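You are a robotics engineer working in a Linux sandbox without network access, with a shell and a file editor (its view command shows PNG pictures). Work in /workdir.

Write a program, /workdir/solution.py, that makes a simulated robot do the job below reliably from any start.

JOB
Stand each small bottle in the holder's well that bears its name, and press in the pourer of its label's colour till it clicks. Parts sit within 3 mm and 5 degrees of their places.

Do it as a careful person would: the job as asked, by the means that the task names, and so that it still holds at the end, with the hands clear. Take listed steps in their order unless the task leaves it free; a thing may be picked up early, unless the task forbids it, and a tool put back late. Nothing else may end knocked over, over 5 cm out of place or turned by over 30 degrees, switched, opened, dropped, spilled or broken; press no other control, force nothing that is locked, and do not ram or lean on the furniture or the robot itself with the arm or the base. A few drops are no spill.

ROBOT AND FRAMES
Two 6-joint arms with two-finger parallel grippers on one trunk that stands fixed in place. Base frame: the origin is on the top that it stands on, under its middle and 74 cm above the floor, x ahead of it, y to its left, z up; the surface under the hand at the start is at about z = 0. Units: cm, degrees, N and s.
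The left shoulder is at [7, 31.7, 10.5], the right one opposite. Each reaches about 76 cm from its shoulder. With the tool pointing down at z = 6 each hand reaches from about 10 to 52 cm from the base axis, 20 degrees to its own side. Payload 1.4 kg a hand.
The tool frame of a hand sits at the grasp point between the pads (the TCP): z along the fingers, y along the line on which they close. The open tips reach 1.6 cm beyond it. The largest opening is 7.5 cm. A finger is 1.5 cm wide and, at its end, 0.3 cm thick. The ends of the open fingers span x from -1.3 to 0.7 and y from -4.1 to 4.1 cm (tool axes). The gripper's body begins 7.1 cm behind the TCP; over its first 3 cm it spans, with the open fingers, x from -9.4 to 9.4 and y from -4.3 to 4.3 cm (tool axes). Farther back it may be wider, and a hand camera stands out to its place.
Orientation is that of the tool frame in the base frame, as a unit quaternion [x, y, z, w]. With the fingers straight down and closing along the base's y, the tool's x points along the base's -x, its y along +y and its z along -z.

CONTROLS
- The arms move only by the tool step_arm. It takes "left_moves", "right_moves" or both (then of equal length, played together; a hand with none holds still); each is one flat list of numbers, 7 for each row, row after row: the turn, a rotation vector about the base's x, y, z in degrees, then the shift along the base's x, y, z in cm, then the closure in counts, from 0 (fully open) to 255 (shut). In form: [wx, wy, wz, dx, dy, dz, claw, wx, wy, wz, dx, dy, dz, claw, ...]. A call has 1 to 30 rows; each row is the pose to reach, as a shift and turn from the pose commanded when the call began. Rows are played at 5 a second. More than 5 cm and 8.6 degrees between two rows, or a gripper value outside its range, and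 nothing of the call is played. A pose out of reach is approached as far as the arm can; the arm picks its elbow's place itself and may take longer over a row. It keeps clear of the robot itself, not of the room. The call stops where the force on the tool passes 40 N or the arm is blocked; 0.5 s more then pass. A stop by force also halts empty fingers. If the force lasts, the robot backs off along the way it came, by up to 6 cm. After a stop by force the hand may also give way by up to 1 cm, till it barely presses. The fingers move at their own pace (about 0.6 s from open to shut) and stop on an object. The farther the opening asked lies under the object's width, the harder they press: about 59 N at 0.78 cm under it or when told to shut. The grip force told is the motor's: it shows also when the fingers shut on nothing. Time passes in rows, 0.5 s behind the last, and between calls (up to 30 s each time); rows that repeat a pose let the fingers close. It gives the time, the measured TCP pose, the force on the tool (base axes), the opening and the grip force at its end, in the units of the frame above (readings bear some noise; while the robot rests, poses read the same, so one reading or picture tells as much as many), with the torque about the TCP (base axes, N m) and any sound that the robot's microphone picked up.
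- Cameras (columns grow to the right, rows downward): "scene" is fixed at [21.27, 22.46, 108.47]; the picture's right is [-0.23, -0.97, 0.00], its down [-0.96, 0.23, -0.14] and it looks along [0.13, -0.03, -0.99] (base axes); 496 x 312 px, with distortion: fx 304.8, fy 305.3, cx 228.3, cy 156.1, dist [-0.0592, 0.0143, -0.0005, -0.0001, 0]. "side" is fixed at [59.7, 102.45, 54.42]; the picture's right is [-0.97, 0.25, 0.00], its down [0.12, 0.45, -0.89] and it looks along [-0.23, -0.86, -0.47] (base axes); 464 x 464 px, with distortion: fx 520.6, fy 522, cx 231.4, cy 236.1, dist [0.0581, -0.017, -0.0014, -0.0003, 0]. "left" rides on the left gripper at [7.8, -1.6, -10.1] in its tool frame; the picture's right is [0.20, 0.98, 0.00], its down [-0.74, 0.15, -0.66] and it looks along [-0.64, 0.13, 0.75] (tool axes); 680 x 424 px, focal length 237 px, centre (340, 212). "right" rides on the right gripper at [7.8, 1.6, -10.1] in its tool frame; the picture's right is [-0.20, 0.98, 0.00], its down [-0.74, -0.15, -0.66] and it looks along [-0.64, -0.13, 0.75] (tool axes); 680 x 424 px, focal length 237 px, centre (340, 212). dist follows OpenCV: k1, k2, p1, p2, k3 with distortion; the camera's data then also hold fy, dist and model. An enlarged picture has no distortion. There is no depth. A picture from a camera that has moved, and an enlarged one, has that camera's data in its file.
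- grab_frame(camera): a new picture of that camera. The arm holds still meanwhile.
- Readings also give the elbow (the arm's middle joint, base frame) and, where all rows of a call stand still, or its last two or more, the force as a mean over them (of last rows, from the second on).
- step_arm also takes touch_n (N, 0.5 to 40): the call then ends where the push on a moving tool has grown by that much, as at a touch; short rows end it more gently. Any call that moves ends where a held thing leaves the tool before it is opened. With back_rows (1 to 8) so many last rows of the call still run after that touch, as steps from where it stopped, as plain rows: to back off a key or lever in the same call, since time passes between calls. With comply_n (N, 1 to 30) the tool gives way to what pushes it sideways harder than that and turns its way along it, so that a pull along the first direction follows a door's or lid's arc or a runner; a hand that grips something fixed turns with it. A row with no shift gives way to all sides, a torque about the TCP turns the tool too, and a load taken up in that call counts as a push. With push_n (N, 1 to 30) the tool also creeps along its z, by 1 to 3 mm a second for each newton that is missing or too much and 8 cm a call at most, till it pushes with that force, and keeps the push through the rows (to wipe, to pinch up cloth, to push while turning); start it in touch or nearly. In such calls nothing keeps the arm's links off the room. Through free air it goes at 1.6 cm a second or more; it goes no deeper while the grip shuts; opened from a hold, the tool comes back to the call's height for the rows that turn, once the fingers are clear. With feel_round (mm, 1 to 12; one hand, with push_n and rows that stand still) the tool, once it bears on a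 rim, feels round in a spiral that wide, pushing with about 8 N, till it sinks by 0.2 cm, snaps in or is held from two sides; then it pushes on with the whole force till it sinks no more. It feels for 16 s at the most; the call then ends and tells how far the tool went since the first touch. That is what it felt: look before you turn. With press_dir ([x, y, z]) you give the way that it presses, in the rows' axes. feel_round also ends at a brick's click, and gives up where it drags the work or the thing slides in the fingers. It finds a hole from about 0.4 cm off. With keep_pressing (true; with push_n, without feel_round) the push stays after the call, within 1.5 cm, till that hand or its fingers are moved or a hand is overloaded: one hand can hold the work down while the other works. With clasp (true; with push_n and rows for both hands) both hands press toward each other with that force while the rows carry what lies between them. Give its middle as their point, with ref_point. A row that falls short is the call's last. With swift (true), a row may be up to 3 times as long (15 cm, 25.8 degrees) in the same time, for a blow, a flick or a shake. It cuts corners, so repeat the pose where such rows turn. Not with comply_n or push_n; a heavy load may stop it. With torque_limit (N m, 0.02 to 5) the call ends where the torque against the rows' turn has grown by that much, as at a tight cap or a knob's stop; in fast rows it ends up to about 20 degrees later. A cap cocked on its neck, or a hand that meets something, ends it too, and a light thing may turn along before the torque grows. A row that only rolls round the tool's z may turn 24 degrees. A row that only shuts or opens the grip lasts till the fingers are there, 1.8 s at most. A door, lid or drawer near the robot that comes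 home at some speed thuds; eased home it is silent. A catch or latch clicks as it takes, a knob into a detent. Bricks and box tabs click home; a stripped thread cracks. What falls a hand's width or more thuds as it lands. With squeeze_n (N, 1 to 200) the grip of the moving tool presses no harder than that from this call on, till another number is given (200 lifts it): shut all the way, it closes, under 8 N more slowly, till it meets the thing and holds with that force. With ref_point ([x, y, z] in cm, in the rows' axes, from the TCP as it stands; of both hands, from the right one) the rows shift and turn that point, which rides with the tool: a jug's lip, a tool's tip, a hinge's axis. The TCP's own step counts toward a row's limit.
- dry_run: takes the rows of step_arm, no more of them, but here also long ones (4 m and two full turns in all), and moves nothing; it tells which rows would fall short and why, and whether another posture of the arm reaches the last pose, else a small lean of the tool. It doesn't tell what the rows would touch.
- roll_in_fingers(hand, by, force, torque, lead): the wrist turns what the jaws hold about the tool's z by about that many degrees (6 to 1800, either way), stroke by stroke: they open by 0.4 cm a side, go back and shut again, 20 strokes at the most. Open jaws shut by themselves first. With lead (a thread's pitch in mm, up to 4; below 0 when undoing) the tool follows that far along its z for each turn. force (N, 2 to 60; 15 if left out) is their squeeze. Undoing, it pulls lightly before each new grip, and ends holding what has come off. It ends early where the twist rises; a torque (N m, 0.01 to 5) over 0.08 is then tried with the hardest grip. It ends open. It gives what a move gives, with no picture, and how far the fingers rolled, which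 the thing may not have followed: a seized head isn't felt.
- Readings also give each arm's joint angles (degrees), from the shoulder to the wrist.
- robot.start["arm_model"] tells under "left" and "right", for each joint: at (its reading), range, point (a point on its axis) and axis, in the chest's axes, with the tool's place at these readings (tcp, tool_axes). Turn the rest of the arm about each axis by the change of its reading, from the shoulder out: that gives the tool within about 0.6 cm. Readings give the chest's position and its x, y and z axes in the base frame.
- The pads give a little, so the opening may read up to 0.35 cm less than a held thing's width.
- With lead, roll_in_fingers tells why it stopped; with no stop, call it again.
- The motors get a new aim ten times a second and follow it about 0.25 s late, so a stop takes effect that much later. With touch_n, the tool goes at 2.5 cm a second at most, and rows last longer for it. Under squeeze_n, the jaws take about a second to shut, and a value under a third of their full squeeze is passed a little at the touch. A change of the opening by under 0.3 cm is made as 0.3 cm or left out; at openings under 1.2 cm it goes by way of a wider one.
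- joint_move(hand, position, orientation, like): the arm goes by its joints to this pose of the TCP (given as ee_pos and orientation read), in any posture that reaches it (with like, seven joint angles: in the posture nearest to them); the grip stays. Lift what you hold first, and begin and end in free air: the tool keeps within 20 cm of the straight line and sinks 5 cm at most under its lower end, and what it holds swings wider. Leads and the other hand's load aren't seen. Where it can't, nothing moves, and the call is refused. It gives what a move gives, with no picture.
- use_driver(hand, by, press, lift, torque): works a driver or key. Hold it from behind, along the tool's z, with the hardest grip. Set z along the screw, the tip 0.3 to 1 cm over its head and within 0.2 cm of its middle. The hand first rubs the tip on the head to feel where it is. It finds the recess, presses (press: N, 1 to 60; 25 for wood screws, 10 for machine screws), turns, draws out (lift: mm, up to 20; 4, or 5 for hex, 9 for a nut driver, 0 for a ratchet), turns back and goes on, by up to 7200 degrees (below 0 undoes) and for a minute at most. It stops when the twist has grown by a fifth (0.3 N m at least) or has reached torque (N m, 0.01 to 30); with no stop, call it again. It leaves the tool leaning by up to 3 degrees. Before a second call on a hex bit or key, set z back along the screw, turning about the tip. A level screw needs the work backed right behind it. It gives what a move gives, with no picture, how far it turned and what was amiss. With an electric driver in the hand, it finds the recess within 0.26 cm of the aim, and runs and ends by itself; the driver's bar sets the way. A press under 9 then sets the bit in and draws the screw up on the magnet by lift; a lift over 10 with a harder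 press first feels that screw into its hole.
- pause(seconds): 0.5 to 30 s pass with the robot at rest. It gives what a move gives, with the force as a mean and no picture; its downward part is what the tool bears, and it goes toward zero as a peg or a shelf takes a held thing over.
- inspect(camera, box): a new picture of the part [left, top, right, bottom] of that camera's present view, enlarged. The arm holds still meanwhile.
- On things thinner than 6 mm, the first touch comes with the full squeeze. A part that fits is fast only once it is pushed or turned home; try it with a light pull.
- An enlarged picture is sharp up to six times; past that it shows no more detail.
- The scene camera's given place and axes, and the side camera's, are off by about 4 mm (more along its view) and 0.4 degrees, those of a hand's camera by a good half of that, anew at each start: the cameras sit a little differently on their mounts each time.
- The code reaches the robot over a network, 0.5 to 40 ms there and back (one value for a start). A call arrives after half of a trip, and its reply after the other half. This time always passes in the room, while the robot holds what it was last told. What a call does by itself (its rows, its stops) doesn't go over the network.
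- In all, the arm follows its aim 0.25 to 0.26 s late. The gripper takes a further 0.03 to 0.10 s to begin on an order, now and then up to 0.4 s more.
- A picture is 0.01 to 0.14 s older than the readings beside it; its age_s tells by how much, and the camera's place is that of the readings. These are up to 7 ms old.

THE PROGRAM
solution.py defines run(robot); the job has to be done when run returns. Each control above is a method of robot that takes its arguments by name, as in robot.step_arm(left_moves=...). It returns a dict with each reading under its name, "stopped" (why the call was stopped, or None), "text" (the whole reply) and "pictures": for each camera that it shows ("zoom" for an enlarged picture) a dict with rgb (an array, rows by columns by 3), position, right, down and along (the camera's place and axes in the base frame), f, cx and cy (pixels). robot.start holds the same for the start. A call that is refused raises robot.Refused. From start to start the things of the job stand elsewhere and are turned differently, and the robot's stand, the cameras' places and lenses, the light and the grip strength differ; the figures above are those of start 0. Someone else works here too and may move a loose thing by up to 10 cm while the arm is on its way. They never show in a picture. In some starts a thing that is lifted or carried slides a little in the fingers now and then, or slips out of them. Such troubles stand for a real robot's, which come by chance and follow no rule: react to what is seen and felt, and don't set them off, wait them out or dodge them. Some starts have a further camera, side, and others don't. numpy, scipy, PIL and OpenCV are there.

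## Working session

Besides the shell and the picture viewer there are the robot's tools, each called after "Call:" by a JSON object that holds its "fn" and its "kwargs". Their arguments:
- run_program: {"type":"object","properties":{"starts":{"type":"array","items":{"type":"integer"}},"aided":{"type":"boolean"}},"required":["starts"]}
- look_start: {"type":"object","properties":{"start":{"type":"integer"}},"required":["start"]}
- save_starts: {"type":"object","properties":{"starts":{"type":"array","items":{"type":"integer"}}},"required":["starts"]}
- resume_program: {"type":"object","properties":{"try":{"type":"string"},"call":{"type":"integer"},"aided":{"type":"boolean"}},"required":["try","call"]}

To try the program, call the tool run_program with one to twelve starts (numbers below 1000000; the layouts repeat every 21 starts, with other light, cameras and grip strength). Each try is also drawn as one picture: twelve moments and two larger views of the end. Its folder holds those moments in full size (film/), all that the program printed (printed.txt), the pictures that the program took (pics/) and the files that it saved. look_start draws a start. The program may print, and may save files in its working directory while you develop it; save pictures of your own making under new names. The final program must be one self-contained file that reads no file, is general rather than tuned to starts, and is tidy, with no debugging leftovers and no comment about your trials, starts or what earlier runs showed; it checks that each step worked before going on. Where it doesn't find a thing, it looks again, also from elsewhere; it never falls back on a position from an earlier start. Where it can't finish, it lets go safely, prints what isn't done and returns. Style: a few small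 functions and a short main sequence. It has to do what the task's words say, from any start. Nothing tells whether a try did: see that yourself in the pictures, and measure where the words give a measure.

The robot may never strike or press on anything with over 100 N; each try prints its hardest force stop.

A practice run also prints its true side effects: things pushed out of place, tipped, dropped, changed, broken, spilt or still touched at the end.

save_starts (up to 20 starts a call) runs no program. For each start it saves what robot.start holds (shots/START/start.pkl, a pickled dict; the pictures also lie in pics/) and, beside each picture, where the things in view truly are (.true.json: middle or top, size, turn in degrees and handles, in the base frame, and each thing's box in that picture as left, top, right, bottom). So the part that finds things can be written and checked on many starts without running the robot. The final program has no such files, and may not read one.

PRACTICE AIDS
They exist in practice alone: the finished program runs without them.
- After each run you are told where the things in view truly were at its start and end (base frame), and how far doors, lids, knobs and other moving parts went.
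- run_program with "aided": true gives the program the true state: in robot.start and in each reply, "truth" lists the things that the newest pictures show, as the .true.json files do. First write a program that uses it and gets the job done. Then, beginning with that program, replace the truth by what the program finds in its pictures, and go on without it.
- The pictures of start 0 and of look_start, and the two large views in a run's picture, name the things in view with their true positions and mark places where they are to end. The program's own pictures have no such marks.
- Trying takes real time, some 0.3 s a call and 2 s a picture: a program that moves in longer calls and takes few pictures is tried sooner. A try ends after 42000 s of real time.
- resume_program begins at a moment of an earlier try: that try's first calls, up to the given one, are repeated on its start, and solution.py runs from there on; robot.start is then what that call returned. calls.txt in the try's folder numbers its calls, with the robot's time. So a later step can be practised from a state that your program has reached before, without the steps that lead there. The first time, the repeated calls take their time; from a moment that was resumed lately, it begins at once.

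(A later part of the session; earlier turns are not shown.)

```bash
cd /workdir; ls; wc -l src/*; cat src/a_geometry.py src/b_things.py src/c_arm.py
```

```text
__pycache__
exp
pics
runs
shots
solution.py
src
start0
tools
v
   88 src/a_geometry.py
  101 src/b_things.py
  293 src/c_arm.py
  296 src/d_seeing.py
  115 src/e_looking.py
   98 src/f_bench.py
  271 src/g_moves.py
  158 src/h_job.py
 1420 total
"""Stand four bottles in their named wells and press a pourer of the same colour into each.

Lengths are in cm and angles in degrees. A pose is a 4 x 4 matrix in the base frame.
"""
import itertools
from collections import Counter, namedtuple
from contextlib import suppress
from dataclasses import dataclass

import cv2
import numpy as np
from numpy.linalg import inv, norm
from scipy.optimize import least_squares
from scipy.sparse.csgraph import dijkstra
from scipy.spatial.transform import Rotation

COLOURS = ("blue", "orange", "green", "red")  # in the leaflet's order
WELLS = (-12.75, -4.25, 4.25, 12.75)
HOLDER_TOP, WELL_FLOOR, WELL_RADIUS = 3.4, 1.0, 2.8
BLOCK_TOP = 2.8
MOUTH = 11.8  # above the bottle's foot
CORK, COLLAR = 2.0, 2.75  # the cork's length and the collar's middle, from the cork's end
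UP = np.array([0.0, 0.0, 1.0])
RANDOM = np.random.default_rng(0)


class Setback(Exception):
    """A step did not work out; it can be tried anew after another look."""


class NoWay(Setback):
    """A step cannot be begun as things stand; nothing has been touched."""


# ---------------------------------------------------------------- geometry

def pose(place=(0, 0, 0), turn=(0, 0, 0)):
    """A pose from a place and a rotation vector or matrix."""
    T = np.eye(4)
    T[:3, 3] = place
    T[:3, :3] = turn if np.ndim(turn) == 2 else cv2.Rodrigues(np.radians(np.array(turn, float)))[0]
    return T


def apply(T, points):
    return np.asarray(points) @ np.swapaxes(T[..., :3, :3], -1, -2) + (T[:3, 3] if T.ndim == 2 else T[:, None, :3, 3])


def nudged(T, change):
    """T, shifted by change[:3] and turned about its own origin by change[3:]."""
    return pose(T[:3, 3] + change[:3], change[3:]) @ pose(turn=T[:3, :3])


def gap(A, B):
    """The change that takes pose A to pose B."""
    return np.r_[B[:3, 3] - A[:3, 3], Rotation.from_matrix(B[:3, :3] @ A[:3, :3].T).as_rotvec(degrees=True)]


def raised(T, height):
    return pose(height * UP) @ T


def aligned(T, goal):
    """The pose with goal's place and axis that is turned least from T."""
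    return pose(goal[:3, 3], Rotation.align_vectors([goal[:3, 2]], [T[:3, 2]])[0].as_matrix() @ T[:3, :3])


def unit(v):
    return v / (norm(v, axis=-1, keepdims=True) + 1e-9)


def tilt(T):
    return np.degrees(np.arccos(np.clip(T[2, 2], -1, 1)))


def ramp(x, low, high):
    return np.clip((x - low) / (high - low), 0, 1)


def ring(radius, z, x=0.0, corners=32):
    a = (np.arange(corners) + 0.5) * 2 * np.pi / corners
    return np.c_[x + radius * np.cos(a), radius * np.sin(a), np.full(corners, z)]


def cuboid(xs, ys, zs):
    return np.array(list(itertools.product(xs, ys, zs)), float)


# ---------------------------------------------------------------- things

@dataclass(eq=False)
class Thing:
    kind: str
    pose: np.ndarray
    colour: object = None  # for the holder, the colours of its four name labels
    votes: object = 0  # for a pourer, what speaks for each turn of its spout, in steps of 10 degrees

    def __str__(self):
        return f"{self.colour} {self.kind}"

    def middle(self):
        return apply(self.pose, MIDDLES.get(self.kind, 0) * UP)


SEAT = pose((MOUTH - CORK) * UP)  # of a pourer, in its bottle's frame
LYING = pose((-COLLAR, 0, 1.5), (0, 90, 0))  # a pourer on the table
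TABLE = Thing("level", pose())
CROWD = Thing("level", pose(MOUTH * UP))  # above it, nothing is in the way that has yet to be found


# A convex part of one shade. Its form is "solid", "hole" (the shade is round it), or one that is given by two
# rings: "drum", or "band" if its ends are of another shade.
Patch = namedtuple("Patch", "corners shade form roughness", defaults=("solid", 0))


def outlines(thing):
    """The patches that a thing shows."""
    c = thing.colour
    if thing.kind == "bottle":
        return [Patch(np.r_[ring(2.73, 2.5), ring(2.73, 6.85)], c, "band"),
                Patch(np.r_[ring(1.28, 9.52), ring(1.28, 10.8)], c)]
    if thing.kind == "pourer":
        return [Patch(np.r_[ring(1.48, 2.04), ring(1.48, 3.46)], c, "drum", 0.05),
                Patch(np.r_[ring(0.58, 0.0), ring(0.615, 0.25), ring(0.615, CORK)], "dark")]
    if thing.kind == "block":
        return [Patch(cuboid((-10, 10), (-2.5, 2.5), (0, BLOCK_TOP)), "slate")]
    if thing.kind == "fingers":
        return [Patch(FINGER * [1, side, 1], "slate") for side in (-1, 1)]
    if thing.kind == "leaflet":
        return [Patch(np.array([[x, y, z] for x in (-21, 21) for y, z in ((0, 0.3), (15.1, 26.5))]), "paper")]
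    patches = []
    for x, label, ends in zip(WELLS, c, ((-17.5, -8.5), (-8.5, 0), (0, 8.5), (8.5, 17.5))):
        patches += [Patch(cuboid((x - 3.6, x + 3.6), (-5.7, -3.6), [HOLDER_TOP]), label),
                    Patch(cuboid(ends, (-6, 4), [HOLDER_TOP]), "wood"),
                    Patch(ring(WELL_RADIUS, HOLDER_TOP - 0.25, x), "wood", "hole")]
    return patches


def moved(thing, change):
    """A thing's pose after a shift and a turn about its middle."""
    middle = pose(MIDDLES.get(thing.kind, 0) * UP)
    return nudged(thing.pose @ middle, change) @ inv(middle)


MIDDLES = {"pourer": COLLAR, "bottle": 6}
FINGER = np.array([(0.6, 3.76, 1.5), (0.6, 4, 1.45), (0.65, 4.41, -1), (-0.8, 3.76, 1.2), (-4.15, 3.76, -3.5)])
SPOUT = np.c_[[0, 0, 0.08, 0.22, 0.38, 0.55, 0.85, 1.12, 1.36], np.zeros(9), np.linspace(4.1, 7.7, 9)]
SPOUT_RADII = np.linspace(0.42, 0.26, 9)[:, None]
RESTS = ((1.5, 90), (1.7, 118), (2.65, 68), (3.65, 0), (4.6, 90), (13.6, 0), (15, 0))  # collar height, tilt
BALLS = {  # x, y, z, radius: stand-ins for a carried thing
    "bottle": np.array([[0, 0, 6.5, 2.9], [0, 0, 3, 2.9], [0, 0, 10.7, 1.5]]
                       + [[*p, 0.8] for p in ring(2.0, 0.8, corners=8)]),
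    "pourer": np.array([[0, 0, 0.7, 0.75], [0, 0, COLLAR, 1.5], [0, 0, 4.7, 0.6], [0.5, 0, 6.3, 0.6],
                        [1.3, 0, 7.6, 0.5]])}


def solid(local, middle, half):
    """Distance of points from a box (three half sizes) or an upright cylinder (radius, half height)."""
    d = np.abs(local - middle)
    if len(half) == 2:
        d = np.stack([np.hypot(d[..., 0], d[..., 1]), d[..., 2]], -1)
    d = d - half
    return norm(np.maximum(d, 0), axis=-1) + np.minimum(d.max(-1), 0)


def distance(thing, points):
    """Distance of points from a thing's surface."""
    p = apply(inv(thing.pose), points)
    if thing.kind == "bottle":
        return np.min([solid(p, (0, 0, 4.2), (2.75, 4.2)), solid(p, (0, 0, 8.6), (2.0, 0.4)),
                       solid(p, (0, 0, 10), (1.3, 1.8))], axis=0)
    if thing.kind == "pourer":
        return np.min([solid(p, (0, 0, 1), (0.77, 1)), solid(p, (0, 0, COLLAR), (1.5, 0.75))]
                      + [norm(p - point, axis=-1) - 0.45 for point in SPOUT[::2]], axis=0)
    if thing.kind == "block":
        return solid(p, (0, 0, 1.4), (10, 2.5, 1.4))
    if thing.kind == "leaflet":
        return np.minimum(solid(apply(pose(turn=(30, 0, 0)), p), (0, 10, 15), (21.5, 10.3, 16)), 16 - p[..., 1])
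    if thing.kind == "level":
        return p[..., 2]
    if thing.kind == "pole":
        return np.minimum(solid(p, (0, 0, 5), (4.8, 5)), solid(p, (-1.5, 0, 50), (3.5, 50)))
    if thing.kind == "arm":
        return solid(p, (18, 0, 25), (28, 7, 25))
    off_well = np.hypot(np.abs(np.abs(p[..., 0]) - 8.5) - 4.25, p[..., 1])
    hollow = np.minimum(WELL_RADIUS - off_well, p[..., 2] - WELL_FLOOR)
    return np.maximum(solid(p, (0, -1, 0), (17.5, 5, HOLDER_TOP)), hollow)


# ---------------------------------------------------------------- the arm

# Joints: swivel, shoulder, elbow, wrist pitch, wrist yaw, roll. At zero the forearm is level and the tool
# points down. For each: its axis and its place in the link before it.
JOINTS = ((2, (0, 0, 0)), (1, (2, 0, 0)), (1, (0, 0, 26.4)), (1, (24.5, 0, 6)), (0, (0, 0, -7.4)), (2, (0, 0, 0)))
TOOL = pose((-4.4, 0, -16.63), (0, 180, 0))
LOWEST, HIGHEST = np.array([-146, -70, -68, -160, -86, -116]), np.array([146, 110, 75, -4, 86, 116])
SWEEP = np.array([0.6, 0.6, 0.5, 0.35, 0.3, 0.2])  # cm that the hand goes for each degree of a joint
SOFTNESS = 32.8 / np.array([80, 80, 80, 10, 10, 10])  # degrees of yield for each N cm of work per degree
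PROBES = np.r_[np.zeros((1, 6)), np.eye(6)]  # each joint turned by a degree
FULL_OPENING = 7.5


def link_poses(base, q):
    """Poses of the six links and the tool, for one set of joint angles or many."""
    q, T, poses = np.radians(q), base, []
    for (axis, place), angle in zip(JOINTS, q.T):
        step = np.tile(pose(place), q.shape[:-1] + (1, 1))
        i, j = (axis + 1) % 3, (axis + 2) % 3
        step[..., i, i] = step[..., j, j] = np.cos(angle)
        step[..., j, i], step[..., i, j] = np.sin(angle), -np.sin(angle)
        T = T @ step
        poses.append(T)
    return poses + [T @ TOOL]


def joint_angles(base, tool):
    """Joint angles for one tool pose or many; nan where it is too far."""
    W = inv(base) @ tool @ inv(TOOL)
    x, y, z = W[..., :3, 3].T
    swivel = np.arctan2(y, x)
    c, s = np.cos(swivel)[..., None], np.sin(swivel)[..., None]
    ahead, across = c * W[..., 0, :3] + s * W[..., 1, :3], c * W[..., 1, :3] - s * W[..., 0, :3]
    pitch = np.arctan2(ahead[..., 2], W[..., 2, 2])
    r, h = np.hypot(x, y) - 2 + 7.4 * np.sin(pitch), z + 7.4 * np.cos(pitch)
    upper, fore, span = 26.4, np.hypot(24.5, 6), np.hypot(r, h)
    with np.errstate(invalid="ignore"):
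        shoulder = np.arctan2(r, h) - np.arccos((upper ** 2 + span ** 2 - fore ** 2) / (2 * upper * span))
        elbow = np.arccos((span ** 2 - upper ** 2 - fore ** 2) / (2 * upper * fore)) - np.arctan2(24.5, 6)
    return np.degrees(np.stack([swivel, shoulder, elbow, pitch - shoulder - elbow,
                                -np.arcsin(np.clip(across[..., 2], -1, 1)),
                                np.arctan2(across[..., 0], across[..., 1])], -1))


def slack(q):
    """Degrees that are left to the nearest end of a joint's range."""
    return np.nan_to_num(np.minimum(q - LOWEST, HIGHEST - q).min(-1), nan=-99)


def hand_balls(opening, lens):
    """Balls (x, y, z, radius) that fill the hand, with more to spare the farther they are from the tips."""
    balls = [(x, side * (opening / 2 + r), z, r) for side in (-1, 1) for z, r, xs in (
        (1.45, 0.15, (-0.55, 0.55)), (0.3, 0.28, (-1.7, -0.6, 0.45)), (-1.2, 0.48, (-3, -1.4, 0.25)),
        (-3, 0.72, (-4.4, -2.2, 0)), (-5, 1.0, (-6.2, -3.2, -0.3)), (-6.4, 1.15, (-8.3, -5.7, -3, -0.4))) for x in xs]
    balls += [(*p, 1.5) for p in cuboid((-8, -5.5, -3, -0.5), (-3, 0, 3), [-8.4])]
    balls += [(-4.4, 0, z, 3.1) for z in (-11.5, -14.5, -17)]
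    balls += [(x, lens[1, 3] * x / 8, -11.3, r) for x, r in ((1.5, 0.8), (4, 0.8), (6.5, 0.8), (8.8, 1.6))]
    balls = np.array(balls)
    balls[:, 3] += 0.08 * (1.45 - balls[:, 2])
    return balls


LINK_BALLS = [np.array([(0, 0, -7, 5.5), (1, 0, 0, 5.5)]), np.array([(0, 0, z, 4.2) for z in (6, 11, 16, 21, 26)]),
              np.array([(x, 0, 6, 4.2) for x in (3, 8, 13, 18, 24)]), np.array([(4, 0, -3, 4.0), (6.8, 0, -7.4, 5.0)])]


class Arm:
    """One arm, with what is known of its errors. Its joint angles are those that the motors read."""

    def __init__(self, robot, hand):
        self.robot, self.hand, self.side = robot, hand, 1 if hand == "right" else -1
        start = robot.start
        self.base = pose(np.array(start["chest position"]) + [*start["arm_model"][hand]["point"][0][:2], 0])
        self.errors = np.zeros(15)  # of the joints' zeros, of the base's place and of the hand's pose
        self.drift = np.eye(4)  # what the last look has shown beyond these
        self.lag = np.outer([-1, 1], [0.25, 0.8, 0.8, 0.6, 0.65, 0.7])  # aim less reading, falling and rising
        self.claw, self.load, self.burden = 0, None, 0.0
        self.clicks = []  # where the hand was at each click
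        self.read(start)
        self.aim = self.q.copy()
        self.lens = inv(self.tool()) @ View(start["pictures"][hand]).pose

    def read(self, reply):
        a = reply[self.hand + "_joint angles"]
        q = np.array([self.side * a[0], a[1], a[3] - 90, a[4] - 90, self.side * (90 - a[5]), -self.side * a[6]])
        places = link_poses(self.base, q + PROBES)[-1][:, :3, 3]
        self.q = q + (reply[self.hand + "_ee_pos"] - places[0]) @ np.linalg.pinv(places[1:] - places[0])
        self.opening = reply[self.hand + "_opening"]
        self.force = np.array(reply.get(self.hand + "_mean force", reply[self.hand + "_contact_force"]))
        self.reply = reply
        if any(sound in str(reply.get("heard")) for sound in ("snap", "click")):
            self.clicks.append(self.tool()[:3, 3])

    def tool(self, q=None):
        """Where the tool truly is, or would be at the joint angles q."""
        e = self.errors
        q = self.q if q is None else q
        return link_poses(pose(e[6:9]) @ self.base, q + e[:6])[-1] @ pose(e[9:12], e[12:]) @ self.drift

    def solve(self, tool):
        e = self.errors
        return joint_angles(pose(e[6:9]) @ self.base, tool @ inv(pose(e[9:12], e[12:]) @ self.drift)) - e[:6]

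    def rooms(self, qs, things, opening, load=None):
        """For each set of joint angles: the room in the joints' ranges, round the hand, and to each thing."""
        fit = slack(qs) > -3
        rooms = np.full((len(qs), len(things) + 2), -9.0)
        if fit.any():
            links = link_poses(pose(self.errors[6:9]) @ self.base, qs[fit] + self.errors[:6])
            tool, balls = self.tool(qs[fit]), hand_balls(opening, self.lens)
            if load:
                balls = np.r_[balls, np.c_[apply(load.pose, BALLS[load.kind][:, :3]), BALLS[load.kind][:, 3]]]
            groups = [*zip(links, LINK_BALLS), (tool, balls)]
            points = np.hstack([apply(T, group[:, :3]) for T, group in groups])
            radii = np.concatenate([group[:, 3] for _, group in groups])
            own, hand = slice(0, 7), slice(-len(balls), None)
            apart = norm(points[:, hand, None] - points[:, None, own], axis=-1) - radii[own]
            rooms[fit] = np.transpose([slack(qs[fit]) + 2, (apart.min(2) - radii[hand]).min(1)]
                                      + [(distance(thing, points[:, 4:]) - radii[4:]).min(1) for thing in things])
        return rooms

    def clearance(self, qs, things, opening):
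        return self.rooms(qs, things, opening).min(1)

    def give(self, q):
        """How far each joint yields to what bears down on the tool."""
        heights = link_poses(self.base, q + PROBES)[-1][:, 2, 3]
        return self.burden * (heights[0] - heights[1:]) * SOFTNESS

    def play(self, aims):
        """Send one row for each set of joint angles."""
        for first in range(0, len(aims), 30):
            batch = np.array(aims[first:first + 30])
            origin = link_poses(self.base, self.aim)[-1]
            rows = [[*g[3:], *g[:3], self.claw] for g in (gap(origin, T) for T in link_poses(self.base, batch)[-1])]
            try:
                self.read(self.robot.step_arm(**{self.hand + "_moves": np.ravel(rows).tolist()}))
            except self.robot.Refused as refusal:
                raise Setback(f"a move was refused: {refusal}") from None
            self.aim = batch[-1]
            if self.reply["stopped"]:
                self.aim = self.q.copy()
                raise Setback(f"the arm was stopped: {self.reply['stopped']}")
            if "out of reach" in self.reply["text"]:
                self.aim = self.q.copy()
                with suppress(self.robot.Refused):  # the rows that follow start from a pose that must be known
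                    self.read(self.robot.joint_move(hand=self.hand, position=self.reply[self.hand + "_ee_pos"],
                                                    orientation=self.reply[self.hand + "_orientation"]))
                raise Setback("a move fell short")

    def admits(self, tool):
        """Whether the robot's own guard lets the hand come this near its body, with a little to spare."""
        inward = (self.base - tool)[:3, 3] * [1, 1, 0]
        if norm(inward) > 26 and norm(tool[:2, 3]) > 22:
            return True
        change = gap(*link_poses(self.base, np.array([self.aim, self.solve(pose(0.6 * unit(inward)) @ tool)]))[-1])
        row = [*change[3:], *change[:3], self.claw]
        return "no clear posture" not in self.robot.dry_run(**{self.hand + "_moves": row})["text"]

    def follow(self, path, speed=3.5):
        """Go through the joint angles of a path at up to speed cm a row, leading each joint by its friction."""
        path = np.vstack([self.q, path])
        lead, aims = np.clip(self.aim - self.q + self.give(self.q), *self.lag), [self.aim]
        for before, q in zip(path, path[1:]):
            lead = np.where(q - before > 0.01, self.lag[1], np.where(q - before < -0.01, self.lag[0], lead))
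            aims += steps(aims[-1], q + lead - self.give(q))
        aims = np.clip(aims, LOWEST - 2, HIGHEST + 2)
        tools = link_poses(self.base, aims)[-1]
        lengths = [max(norm(g[:3]) / speed, norm(g[3:]) / (2 * speed), 1e-6) for g in map(gap, tools, tools[1:])]
        done = np.r_[0, np.cumsum(lengths)]
        pace = np.minimum(1, 0.4 * np.minimum(np.arange(1, done[-1] + 3), np.arange(1, done[-1] + 3)[::-1]))
        marks = np.cumsum(pace) * done[-1] / pace.sum()
        self.play(list(np.array([np.interp(marks, done, joint) for joint in aims.T]).T) + [aims[-1]])
        self.learn(path[-1] - path[max(len(path) - 4, 0)], 0.6)

    def learn(self, change, rate):
        """Note how far the joints that have just made a change trail their aims."""
        way = (change > 0).astype(int)
        trail = np.clip(self.aim - self.q + self.give(self.q), -2, 2)
        news = rate * (np.abs(change) > 0.05) * (trail - self.lag[way, range(6)])
        self.lag += np.where(way == [[0], [1]], news, -0.5 * news)

    def held(self, q=None):
        """The pose of the load, or of the tool if there is none."""
        return self.tool(q) @ self.load.pose if self.load else self.tool(q)

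    def settle(self, goal, within=0.1, tries=6, learning=0.6):
        """Bring the load or the tool to a pose close by. Each joint that moves adds scatter, so few are used."""
        choices = np.array(list(itertools.product((0, 1), repeat=6)))[:, None]
        for _ in range(tries):
            misses = np.array([gap(T, goal) for T in self.held(self.q + PROBES)]) * [1, 1, 0.6, 0.05, 0.05, 0.02]
            slopes = (misses[0] - misses[1:]).T * choices
            changes = np.linalg.pinv(slopes, 0.003) @ misses[0]
            left = misses[0] - (slopes @ changes[..., None])[..., 0]
            best = ((left ** 2).sum(1) + 0.025 * (slopes ** 2).sum((1, 2)) + 2e-4 * (changes ** 2).sum(1)).argmin()
            if norm(misses[0]) < within or not best:
                break
            change = changes[best]
            aim = self.q + change + np.where(change < 0, *self.lag) - self.give(self.q)
            aim = np.where(choices[best, 0], aim, self.aim)
            self.play(steps(self.aim, aim, 6) + [aim])
            self.learn(change, learning)

    def glide(self, tool, speed=1.5):
        """Move the tool along a straight line, as far as the arm reaches."""
        path = self.solve(line(self.tool(), tool))[1:]
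        within = np.logical_and.accumulate(slack(path) > -3)
        if within.any():
            self.follow(path[within], speed)

    def bear(self, q, force):
        """Stay at the joint angles q and press straight down with a force."""
        self.burden = -force
        aim = q + self.lag.mean(0) - self.give(q)
        self.play(steps(self.aim, aim) + [aim] * 2)

    def grip(self, opening):
        self.claw = round(255 * (1 - opening / FULL_OPENING))
        self.play([self.aim] * 5)


def steps(start, goal, least=1):
    """Joint angles up to 2 degrees apart that lead to goal."""
    return list(np.linspace(start, goal, int(np.abs(goal - start).max() / 2) + least + 1)[1:])


def line(A, B):
    """Poses about 1 cm apart from A to B."""
    change = gap(A, B)
    count = int(max(norm(change[:3]), norm(change[3:]) / 4)) + 2
    return np.array([nudged(A, share * change) for share in np.linspace(0, 1, count)])


def route(nodes, tolls, scale, joints_of, rooms_of):
    """The cheapest free path from the first node to the second, by way of the others, as joint angles."""
    rooms = rooms_of(joints_of(nodes))
    keep = (rooms.min(1) > 2) | (np.arange(len(nodes)) < 2)
    nodes, tolls, rooms = nodes[keep], tolls[keep], np.minimum(rooms[keep] - 0.3, 1.5)
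    lengths = norm((nodes[:, None] - nodes) * scale, axis=-1) + 3
    cost, paths = lengths * (1 + tolls[:, None] + tolls), {}
    while True:
        before = dijkstra(cost, directed=False, indices=0, return_predecessors=True)[1]
        if before[1] < 0 or len(paths) > 600:
            raise Setback("no free way was found")
        stops = [1]
        while stops[0]:
            stops.insert(0, before[stops[0]])
        legs = list(zip(stops, stops[1:]))
        for a, b in legs:
            if (a, b) not in paths:
                gone = np.linspace(0, lengths[a, b], int(lengths[a, b] / 1.5) + 2)[:, None]
                qs = paths[a, b] = joints_of(nodes[a] + gone / gone[-1] * (nodes[b] - nodes[a]))
                needed = np.minimum(1.5, np.minimum(rooms[a] + gone / 8, rooms[b] + gone[::-1] / 8))
                if (rooms_of(qs) < needed).any() or np.abs(np.diff(qs, axis=0)).max() > 30:
                    cost[a, b] = cost[b, a] = 0
        if all(cost[leg] for leg in legs):
            return np.vstack([paths[leg][1:] for leg in legs])


def travel(arm, goal, things):
    """Take the hand, and a pourer in it, to the joint angles goal, rather over things than between them."""
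    nodes = arm.q + np.clip(RANDOM.uniform(-0.3, 1.3, (500, 1)), 0, 1) * (goal - arm.q)
    nodes += RANDOM.normal([0, -32, -8, -36, 0, 0], [16, 24, 24, 32, 26, 26], (500, 6)) * RANDOM.random((500, 1))
    nodes = np.vstack([arm.q, goal, nodes])
    arm.follow(route(nodes, ramp(arm.tool(nodes)[:, 2, 3], 16, 8), SWEEP, lambda qs: qs,
                     lambda qs: arm.rooms(qs, things, arm.opening, arm.load)))
    arm.drift = np.eye(4)


def carry(arm, goal, things):
    """Take an upright bottle to the tool pose goal, without tipping it and as low as the way allows."""
    def polar(tool):
        foot = (tool @ arm.load.pose)[:3, 3]
        heading = heading_of(arm, foot)
        swing = (np.degrees(np.arctan2(-tool[0, 1], tool[1, 1])) - heading + 180) % 360 - 180
        return np.array([heading, norm((foot - arm.base[:3, 3])[:2]), foot[2], swing])

    def frame(node):
        return pose([*arm.base[:2, 3], 0], node[0] * UP) @ pose((node[1], 0, node[2]), node[3] * UP)

    ends = np.array([polar(arm.tool()), polar(goal)])
    held = inv(frame(ends[1])) @ goal
    nodes = ends[0] + RANDOM.random((600, 1)) * (ends[1] - ends[0]) + RANDOM.normal(0, [12, 8, 0, 15], (600, 4))
    nodes[:, 2] = 2.5 + 16 * RANDOM.random(600) ** 2
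    arm.follow(route(np.vstack([ends, nodes]), np.zeros(602), [0.65, 1, 2, 0.3],
                     lambda nodes: arm.solve(np.array([frame(node) for node in nodes]) @ held),
                     lambda qs: arm.rooms(qs, things, arm.opening, arm.load)), 2.5)
    arm.drift = np.eye(4)


def heading_of(arm, point):
    x, y = (point - arm.base[:3, 3])[:2]
    return np.degrees(np.arctan2(y, x))
```

```bash
cd /workdir; cat src/d_seeing.py src/e_looking.py
```

```text
# ---------------------------------------------------------------- seeing

HUES = {  # hue, its tolerance, and the saturations between which the shade comes in
    "blue": (221, 25, 0.2, 0.4), "green": (115, 38, 0.15, 0.35), "red": (358, 9, 0.35, 0.55),
    "orange": (23, 7, 0.42, 0.68), "wood": (34, 8, 0.15, 0.3)}
GRAZING = np.sin(np.radians(22))  # a face that is seen at less than this mirrors the room


def likeness(rgb, shade):
    """How well each pixel shows a shade, from 0 to 1."""
    h, s, v = cv2.split(cv2.cvtColor(rgb, cv2.COLOR_RGB2HSV))
    if shade == "dark":
        return ramp(v, 0.55, 0.15) * ramp(s * v, 0.12, 0.05)
    if shade == "slate":
        red, _, blue = cv2.split(rgb)
        return ramp((red - blue) / (red + blue + 0.15), 0.14, 0.02) * ramp(v, 0.65, 0.42) * ramp(s * v, 0.2, 0.12)
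    if shade == "paper":
        return ramp(v, 0.4, 0.75) * ramp(s, 0.4, 0.25)
    hue, width, pale, full = HUES[shade]
    like = ramp(np.abs((h - hue + 180) % 360 - 180), width + 7, width) * ramp(s, pale, full) * ramp(v, 0.04, 0.1)
    return like * np.minimum(1.6 * v, 1 + v / 2) if shade == "wood" else like


class View:
    """A picture with its camera."""

    def __init__(self, picture):
        self.rgb = picture["rgb"].astype(np.float32) / 255
        self.size = np.array(self.rgb.shape[1::-1])
        axes = np.array([picture["right"], picture["down"], picture["along"]]).T
        self.pose = pose(picture["position"], Rotation.from_matrix(axes).as_matrix())
        self.f = np.array([picture["f"], picture.get("fy", picture["f"])])
        self.centre = np.array([picture["cx"], picture["cy"]]) - 0.5
        self.bend = picture.get("dist", (0, 0))
        self.blurred = {}

    def pixels(self, local):
        """Pixels of points that are given in the camera's frame."""
        xy = local[..., :2] / np.maximum(local[..., 2:], 0.01)
        r2 = np.minimum((xy ** 2).sum(-1, keepdims=True), 2)
        return self.centre + self.f * xy * (1 + self.bend[0] * r2 + self.bend[1] * r2 ** 2)

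    def project(self, points):
        return self.pixels(apply(inv(self.pose), points))

    def holds(self, uv, margin=0):
        return ((uv >= margin) & (uv <= self.size - 1 - margin)).all(-1)

    def sample(self, uv, blur):
        if blur not in self.blurred:
            self.blurred[blur] = cv2.GaussianBlur(self.rgb, (0, 0), blur)
        return cv2.remap(self.blurred[blur], uv.astype(np.float32), None, cv2.INTER_LINEAR,
                         borderMode=cv2.BORDER_REPLICATE)

    def tint(self, points, shade):
        uv = self.project(points)
        return likeness(self.sample(uv, 1.0), shade) * self.holds(uv)


def borders(corners, uv, form):
    """The two ends of each piece of a patch's outline, and a pixel on its inner side."""
    if form in ("solid", "hole"):
        a = cv2.convexHull(uv.astype(np.float32), returnPoints=False).ravel()
        return a, np.roll(a, -1), (uv[a] + np.sign((form == "solid") - 0.5) * (uv.mean(0) - uv[a]))
    rings = np.arange(len(corners)).reshape(2, -1)
    middles, pieces = corners[rings].mean(1), []
    facets = (corners[rings[0]] + corners[np.roll(rings[0], -1)]) / 2
    front = ((facets - middles[0]) * facets).sum(1) < 0
    for end, other in ((0, 1), (1, 0)):
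        if form == "drum" and unit(middles[other] - middles[end]) @ unit(middles[end]) > GRAZING:
            shown, inside = ~front, uv[rings[end]].mean(0) + 0 * uv[rings[end]]
        else:
            shown, inside = front, uv[rings[other]]
        pieces.append((rings[end, shown], np.roll(rings[end], -1)[shown], inside[shown]))
    sides = front != np.roll(front, 1)
    pieces.append((*rings[:, sides], uv.mean(0) + 0 * uv[rings[0, sides]]))
    return map(np.concatenate, zip(*pieces))


def find_edges(view, corners, reach, shade, form, roughness):
    """Seek a patch's edge within reach cm of its outline; corners are in the camera's frame.

    Gives a function from the corners to the edge's misses, and a weight for each miss.
    """
    uv = view.pixels(corners)
    if corners[:, 2].min() < 1 or (uv.max(0) < 0).any() or (uv.min(0) > view.size).any():
        return None
    a, b, inside = borders(corners, uv, form)
    lengths = norm(uv[b] - uv[a], axis=1) + 1e-6
    marks = np.arange(2, lengths.sum(), max(4, lengths.sum() / 120))
    k = np.searchsorted(np.cumsum(lengths), marks)
    back = ((np.cumsum(lengths)[k] - marks) / lengths[k])[:, None]
    spots = uv[a[k]] * back + uv[b[k]] * (1 - back)
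    k, back, spots = (values[view.holds(spots, 4)] for values in (k, back, spots))
    if not len(k):
        return None
    a, b = a[k], b[k]
    outward = unit(uv[b] - uv[a])[:, ::-1] * [1, -1]
    outward *= np.sign((outward * (uv[a] - inside[k])).sum(1, keepdims=True))
    span = reach * view.f[0] / corners[:, 2].mean()
    step = max(1, round(span / 10))
    half = max(2, int(span / step))
    rgb = view.sample(spots[:, None] + step * np.arange(-half - 3, half + 4)[:, None] * outward[:, None], 0.7 * step)
    like = likeness(rgb, shade)
    contrast = norm(rgb[:, 4:-2] - rgb[:, 2:-4], axis=2) / (norm(rgb[:, 3:-3], axis=2) + 0.15)
    score = contrast * np.clip((like[:, :-6] + like[:, 1:-5] - like[:, 5:-1] - like[:, 6:]) / 2, 0, 1)
    best = np.clip((score * np.exp(-0.7 * np.linspace(-1, 1, 2 * half + 1) ** 2)).argmax(1), 1, 2 * half - 1)
    low, peak, high = (contrast[range(len(best)), best + i] for i in (-1, 0, 1))
    shift = best - half + np.clip((high - low) / np.maximum(4 * peak - 2 * low - 2 * high, 1e-6), -1, 1)
    found, scatter = (spots * outward).sum(1) + step * shift, max(0.6, span / 6, span * roughness / reach)

    def misses(moved):
        uv = view.pixels(moved)
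        return (((uv[a] * back + uv[b] * (1 - back)) * outward).sum(1) - found) / scatter

    return misses, ramp(score[range(len(best)), best], 0.01, 0.05)


def fit_outlines(views, things, arrange, spread, reaches):
    """Fit unknowns x, expected within spread of zero, to the things' outlines in the views.

    arrange(x) gives the cameras' poses and the things' poses. Returns x, its covariance and, for each view
    and thing, the share of each patch's outline that was seen where it belongs.
    """
    spread = np.array(spread, float)
    patches = [outlines(thing) for thing in things]
    keys = [(v, t, p) for v in range(len(views)) for t in range(len(things)) for p in range(len(patches[t]))]

    def corners(x, wanted):
        cameras, poses = arrange(x)
        seen_from = [[inv(C) @ T for T in poses] for C in cameras]
        return [apply(seen_from[v][t], patches[t][p].corners) for v, t, p in wanted]

    x, firmness = np.zeros(len(spread)), np.diag(spread ** -2)
    shares = [np.zeros((len(views), len(p))) for p in patches]
    for reach in reaches:
        edges = {(v, t, p): find_edges(views[v], c, reach, *patches[t][p][1:])
                 for (v, t, p), c in zip(keys, corners(x, keys))}
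        edges = {key: edge for key, edge in edges.items() if edge}
        if not edges:
            return x, inv(firmness), shares
        tried = np.array([np.concatenate([misses(c) for (misses, _), c in zip(edges.values(), corners(x + d, edges))])
                          for d in np.r_[np.zeros((1, len(x))), 1e-3 * np.eye(len(x))]])
        miss, slope = tried[0], (tried[1:] - tried[0]).T / 1e-3
        trust, step = np.concatenate([weight for _, weight in edges.values()]), np.zeros(len(x))
        for width in (6, 4, 3, 2, 1.5, 1.5):
            weight = 0.25 * trust / (1 + ((miss + slope @ step) / width) ** 2) ** 2
            firmness = slope.T @ (slope * weight[:, None]) + np.diag(spread ** -2)
            step = -np.linalg.solve(firmness, slope.T @ (weight * miss) + x / spread ** 2)
        x = x + step
    hits = np.split(trust * (np.abs(miss + slope @ step) < 2.5), np.cumsum([len(w) for _, w in edges.values()]))
    for (v, t, p), hit in zip(edges, hits):
        shares[t][v, p] = hit.sum() / max(len(hit), 12)
    return x, inv(firmness), shares


def narrowing(reach, last):
    return np.r_[reach, np.geomspace(reach, last, 6), last]


def locate(views, thing, spread, reach, last=0.15):
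    """Fit one thing's pose, with the cameras where they are; gives the shares of its outlines seen."""
    x, _, shares = fit_outlines(views, [thing], lambda x: ([v.pose for v in views], [moved(thing, x)]),
                                spread, narrowing(reach, last))
    thing.pose = moved(thing, x)
    return shares[0]


GRID = np.stack(np.meshgrid(np.arange(-20, 100.0), np.arange(-90, 90.0), [0.0], indexing="ij"), -1)[:, :, 0]


def scan(views, probes, yaws):
    """The pose on the table at which probes (x, y, z, shade, weight) score best."""
    maps = {(z, shade): sum(view.tint(GRID + z * UP, shade) for view in views)
            for z, shade in {probe[2:4] for probe in probes}}
    best = (-np.inf, None)
    for yaw in yaws:
        turn = pose(turn=yaw * UP)
        score = sum(weight * np.roll(maps[z, shade], -np.rint(apply(turn, (x, y, 0))[:2]).astype(int), (0, 1))
                    for x, y, z, shade, weight in probes)
        if score.max() > best[0]:
            best = (score.max(), pose(GRID.reshape(-1, 3)[score.argmax()]) @ turn)
    return best[1]


def match(views, corners, shade, poses, lid=None):
    """For each pose, how well the views show a patch's shade inside its outline, but for a lid, and not round it."""
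    ways, score = ring(1, 0, corners=12)[:, :2], np.zeros(len(poses))
    for view in views:
        seen = inv(view.pose) @ poses
        middle = apply(seen, [corners.mean(0)])[:, 0]
        shown = np.flatnonzero(view.holds(view.pixels(middle)) & (middle[:, 2] > 5))
        if len(shown):
            uv = view.pixels(apply(seen[shown], corners))
            rim = np.take_along_axis(uv, (ways @ uv.transpose(0, 2, 1)).argmax(2)[..., None], 1)
            inner = np.hstack([rim + share * (uv.mean(1, keepdims=True) - rim) for share in (0.15, 0.35, 0.6)])
            outer = rim + ways * 0.5 * view.f[0] / middle[shown, 2, None, None]
            bare = np.ones(inner.shape[:2])
            if lid is not None:
                bare = (inner @ ways.T > (view.pixels(apply(seen[shown], lid)) @ ways.T).max(1)[:, None]).any(2)
            inside = (likeness(view.sample(inner, 0.7), shade) * bare).sum(1) / np.maximum(bare.sum(1), 12)
            score[shown] += np.maximum(inside - likeness(view.sample(outer, 0.7), shade).mean(1), 0) ** 2
    return score


def spout_match(views, poses):
    """For each pose of a pourer, along how many cm of its spout the views show an edge on both sides."""
    score = 0
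    for view in views:
        local = apply(inv(view.pose) @ poses, SPOUT)
        uv, scale = view.pixels(local), view.f[0] / np.maximum(local[..., 2:], 5)
        along, step, edges = np.gradient(uv, axis=1), max(1, round(0.12 * scale.mean())), []
        for across in (unit(along)[..., ::-1] * [side, -side] for side in (-1, 1)):
            inner, outer = (view.sample(uv + across * (SPOUT_RADII * scale + d), 0.7 * step) for d in (-step, step))
            edges.append(ramp(norm(inner - outer, axis=-1) / (norm(inner + outer, axis=-1) / 2 + 0.15), 0, 0.15))
        score += ((np.min(edges, 0) - 0.4) * view.holds(uv) * norm(along / scale, axis=-1)).sum(1)
    return score


def shifted(T, shifts):
    poses = np.tile(T, (len(shifts), 1, 1))
    poses[:, :3, 3] += shifts
    return poses


def turn_spout(views, pourer):
    """Turn a pourer about its axis till its bent spout lies where these and earlier views show it."""
    poses = pourer.pose @ np.array([pose(turn=spin * UP) for spin in range(0, 360, 10)])
    votes = pourer.votes + spout_match(views, poses)
    best = np.where(apply(poses, SPOUT)[:, -1, 2] > 0.35, votes, -np.inf).argmax()
    pourer.pose, pourer.votes = poses[best], np.roll(votes, -best)


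def likely_places(views, corners, shade, points, count, lid=None):
    """The few points, well apart, about which a patch is seen best."""
    if len(points):
        points = points[np.max([view.tint(points[None] + corners.mean(0), shade)[0] for view in views], 0) > 0.15]
    score = match(views, corners, shade, shifted(pose(), points), lid)
    while count and score.max(initial=0) > 0.05:
        best, count = points[score.argmax()], count - 1
        score[norm(points - best, axis=1) < 3] = 0
        near = best + cuboid(*[np.linspace(-0.75, 0.75, 7)] * 2, [0])
        yield near[match(views, corners, shade, shifted(pose(), near), lid).argmax()]


def spot_bottle(views, colour, places, others):
    """The bottle of this colour that the views show best at one of the places, and how sure that is."""
    found = [(None, 0)]
    label = outlines(Thing("bottle", pose(), colour))[0].corners[::2]
    places = places[np.min([distance(other, places + 3.3 * UP) for other in others], 0) > 1.9]
    for place in likely_places(views, label, colour, places, 3, label[len(label) // 2:]):
        bottle = Thing("bottle", pose(place), colour)
        if min(distance(other, place + UP * 2) for other in others if other.kind == "holder") < 2:
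            bottle.pose[2, 3] = WELL_FLOOR
        shares = locate(views, bottle, (1, 1, 0.01, 0.01, 0.01, 0.01), 1, 0.3)
        found.append((bottle, (shares[:, 0] ** 2 + shares[:, 0] * shares[:, 1]).sum()))
    return max(found, key=lambda pair: pair[1])


def pourer_match(views, colour, poses):
    collar, cork = (patch.corners[::3] for patch in outlines(Thing("pourer", pose(), colour)))
    return match(views, collar, colour, poses) + match(views, cork, "dark", poses) + 0.1 * spout_match(views, poses)


def spot_pourer(views, colour, places, others):
    """The same for a pourer, in any of the ways in which it can rest among the others."""
    found = [(None, 0)]
    collar = outlines(Thing("pourer", pose(), colour))[0].corners[::3]
    ball = np.r_[ring(1.3, 0, corners=8), ring(0.9, 0.9, corners=8), ring(0.9, -0.9, corners=8)]
    for height, lean in RESTS:
        points = places + height * UP
        room = np.min([distance(other, points) for other in others], 0)
        points = points[(room > 0.3) & (room < (np.inf if height < 2 else 3))]
        for point in likely_places(views, ball, colour, points, 2):
            poses = np.array([pose(point, yaw * UP) @ pose(turn=(0, lean, 0)) @ pose(-COLLAR * UP, spin * UP)
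                              for yaw in range(0, 360, 12 if lean else 360) for spin in range(0, 360, 60)])
            pourer = Thing("pourer", poses[pourer_match(views, colour, poses).argmax()], colour)
            shares = locate(views, pourer, (0.5, 0.5, 0.1, 1, 1, 6), 0.6, 0.2)
            turn_spout(views, pourer)
            filled = [match([view], collar, colour, pourer.pose[None])[0] for view in views]
            found.append((pourer, (shares[:, 0] ** 2 * (0.7 + 0.6 * shares[:, 1])) @ filled))
    return max(found, key=lambda pair: pair[1])


def spot_block(views, *_):
    """The same for the black block with its row of holes."""
    probes = [(x, y, BLOCK_TOP, "slate", 1) for x in (-9, -5, 0, 5, 9) for y in (-2, 0, 2)]
    probes += [(x, y, BLOCK_TOP, "slate", -1) for x in (-9, -5, 0, 5, 9) for y in (-4, 4)]
    probes += [(x, y, BLOCK_TOP, "slate", -1) for x in (-11.5, 11.5) for y in (-1, 1)]
    block = Thing("block", scan(views, probes, range(0, 180, 4)))
    return block, (locate(views, block, (2, 2, 0.01, 0.01, 0.01, 8), 1.5, 0.3)[:, 0] ** 2).sum()


SPOTTERS = {"bottle": spot_bottle, "pourer": spot_pourer, "block": spot_block}


# ---------------------------------------------------------------- looking

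def box_round(view, point, radius):
    """The box in a whole picture that holds a ball, moved in from the picture's borders."""
    local = apply(inv(view.pose), point)
    half = np.clip(radius * view.f[0] * norm(local) / local[2] ** 2 / view.size[1], 1 / 12, 0.49) * view.size
    middle = np.clip(view.pixels(local), half, view.size - half)
    return [int(b) for b in (*(middle - half), *(middle + half))]


def hand_views(arm, *balls):
    """The hand camera's whole picture, and an enlarged one of each ball (point, radius)."""
    views = [View(arm.robot.grab_frame(camera=arm.hand)["pictures"][arm.hand])]
    views[0].pose = arm.tool() @ arm.lens
    for point, radius in balls:
        box = box_round(views[0], point, radius)
        views.append(View(arm.robot.inspect(camera=arm.hand, box=box)["pictures"]["zoom"]))
        views[-1].pose = views[0].pose
    return views


def look(arm, views, spreads, hand_spread, reach, last=0.1):
    """Correct the hand's pose, and those of things, by the hand camera's views.

    spreads tells for each thing how far it may be off (None: not at all); for the load, in the tool's axes.
    Gives the shares of each thing's outlines that were seen, and the covariance of the hand's pose.
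    """
    things, tool = list(spreads), arm.tool()
    loose = [thing for thing in things if spreads[thing] is not None]

    def changed(x):
        changes = dict(zip(loose, x[6:].reshape(-1, 6)))
        return {thing: moved(thing, changes[thing]) if thing in changes else thing.pose for thing in things}

    def arrange(x):
        hand = nudged(tool, x[:6])
        return [hand @ arm.lens] * len(views), [hand @ T if t is arm.load else T for t, T in changed(x).items()]

    spread = np.concatenate([np.repeat(hand_spread, 3)] + [spreads[thing] for thing in loose])
    x, covariance, shares = fit_outlines(views, things, arrange, spread, narrowing(reach, last))
    for thing, T in changed(x).items():
        thing.pose = T
    arm.drift = arm.drift @ inv(tool) @ nudged(tool, x[:6])
    for view in views:
        view.pose = arm.tool() @ arm.lens
    return dict(zip(things, shares)), covariance[:6, :6]


def leaning(place, heading, lean, roll=0, sideways=0):
    """A tool pose whose fingers point down, swung toward a heading by lean."""
    return (pose(place, heading * UP) @ pose(turn=(0, -lean, 0)) @ pose(turn=(sideways, 0, 0))
            @ pose(turn=roll * UP) @ pose(turn=(0, 180, 0)))


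def lookout(arm, heading, reach=16, height=24, lean=24, roll=0, sideways=0):
    """Joint angles that hold the hand above everything on the table."""
    place = apply(pose([*arm.base[:2, 3], 0], heading * UP), (reach, 0, height))
    return arm.solve(leaning(place, heading, lean, roll, sideways))


def find_holder(views):
    probes = [(x + dx, -4.65, HOLDER_TOP, colour, 1) for x, colour in zip(WELLS, COLOURS) for dx in (-3, 0, 3)]
    probes += [(x, y, HOLDER_TOP, "wood", 0.3) for x in (-16.5, -8.5, 0, 8.5, 16.5) for y in (-2, 0.5, 3)]
    probes += [(x, -1, HOLDER_TOP, colour, -1) for x, colour in zip(WELLS, COLOURS) if colour != "orange"]
    return Thing("holder", scan(views, probes, range(-180, 1, 3)), COLOURS)


def find_leaflet(views, holder):
    heights = [(15.1 * share, 26.5 * share) for share in (0.06, 0.3, 0.6)]
    probes = [(x, y, z, "paper", 1) for x in (-19.5, -10, 0, 10, 19.5) for y, z in heights]
    probes += [(x, y, z, "paper", -1) for x in (-22.5, 22.5) for y, z in heights]
    probes += [(x, -1.5, 0, "paper", -1) for x in (-19.5, -10, 0, 10, 19.5)]
    facing = np.degrees(np.arctan2(holder.pose[1, 0], holder.pose[0, 0]))
    leaflet = Thing("leaflet", scan(views, probes, facing + np.arange(-45, 46, 3)))
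    locate(views, leaflet, (2, 2, 0.3, 0.3, 0.3, 4), 2, 0.4)
    return leaflet


def fit_errors(arm, views, sightings):
    """Fit the camera's place on the hand to the fingers in its views, and the arm's errors to its sightings."""
    lens = arm.lens
    x = fit_outlines(views, [Thing("fingers", pose())], lambda x: ([nudged(lens, x)] * len(views), [pose()]),
                     [0.25] * 6, narrowing(0.7, 0.12))[0]
    arm.lens, arm.drift = nudged(lens, x * [1, 1, 1, 0, 0, 0]), np.eye(4)
    spread = np.repeat([2.5, 2.5, 0.8, 0.12, 0.3], 3)

    def misses(x):
        arm.errors = x * spread
        return np.concatenate([x] + [firmness @ gap(arm.tool(q), camera @ inv(arm.lens))
                                     for q, camera, firmness in sightings])

    arm.errors = least_squares(misses, np.zeros(15), loss="soft_l1", f_scale=3).x * spread


def calibrate(arm, holder, things):
    """Find the arm's errors by looking at the holder from several postures."""
    middle = holder.pose[:3, 3]
    heading, reach = heading_of(arm, middle), norm((middle - arm.base[:3, 3])[:2])
    views, sightings = [], []
    for turn, nearer, lean, roll, sideways in ((0, 12, 24, 0, 0), (20, 4, 25, -80, 0), (15, 8, 30, -30, -30),
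                                               (0, 14, 50, 0, 0), (-15, 8, 30, 30, 30), (-20, 4, 25, 80, 0)):
        goal = lookout(arm, heading + turn, max(reach - nearer, 18), 22, lean, roll, sideways)
        if arm.clearance(goal[None], things, FULL_OPENING)[0] > 1.5:
            travel(arm, goal, things)
            views += hand_views(arm)
            look(arm, views[-1:], {holder: None}, (1.5, 4), 3, 0.5)
            shares, covariance = look(arm, views[-1:], {holder: None}, (1.5, 4), 0.6, 0.2)
            if shares[holder].sum() > 3:
                firmness = np.linalg.cholesky(inv(covariance + np.diag(np.repeat([0.05, 0.15], 3) ** 2))).T
                sightings.append((arm.q, views[-1].pose, firmness))
            fit_errors(arm, views, sightings)
    if len(sightings) < 3:
        raise Setback("the hand camera does not show the holder")
```

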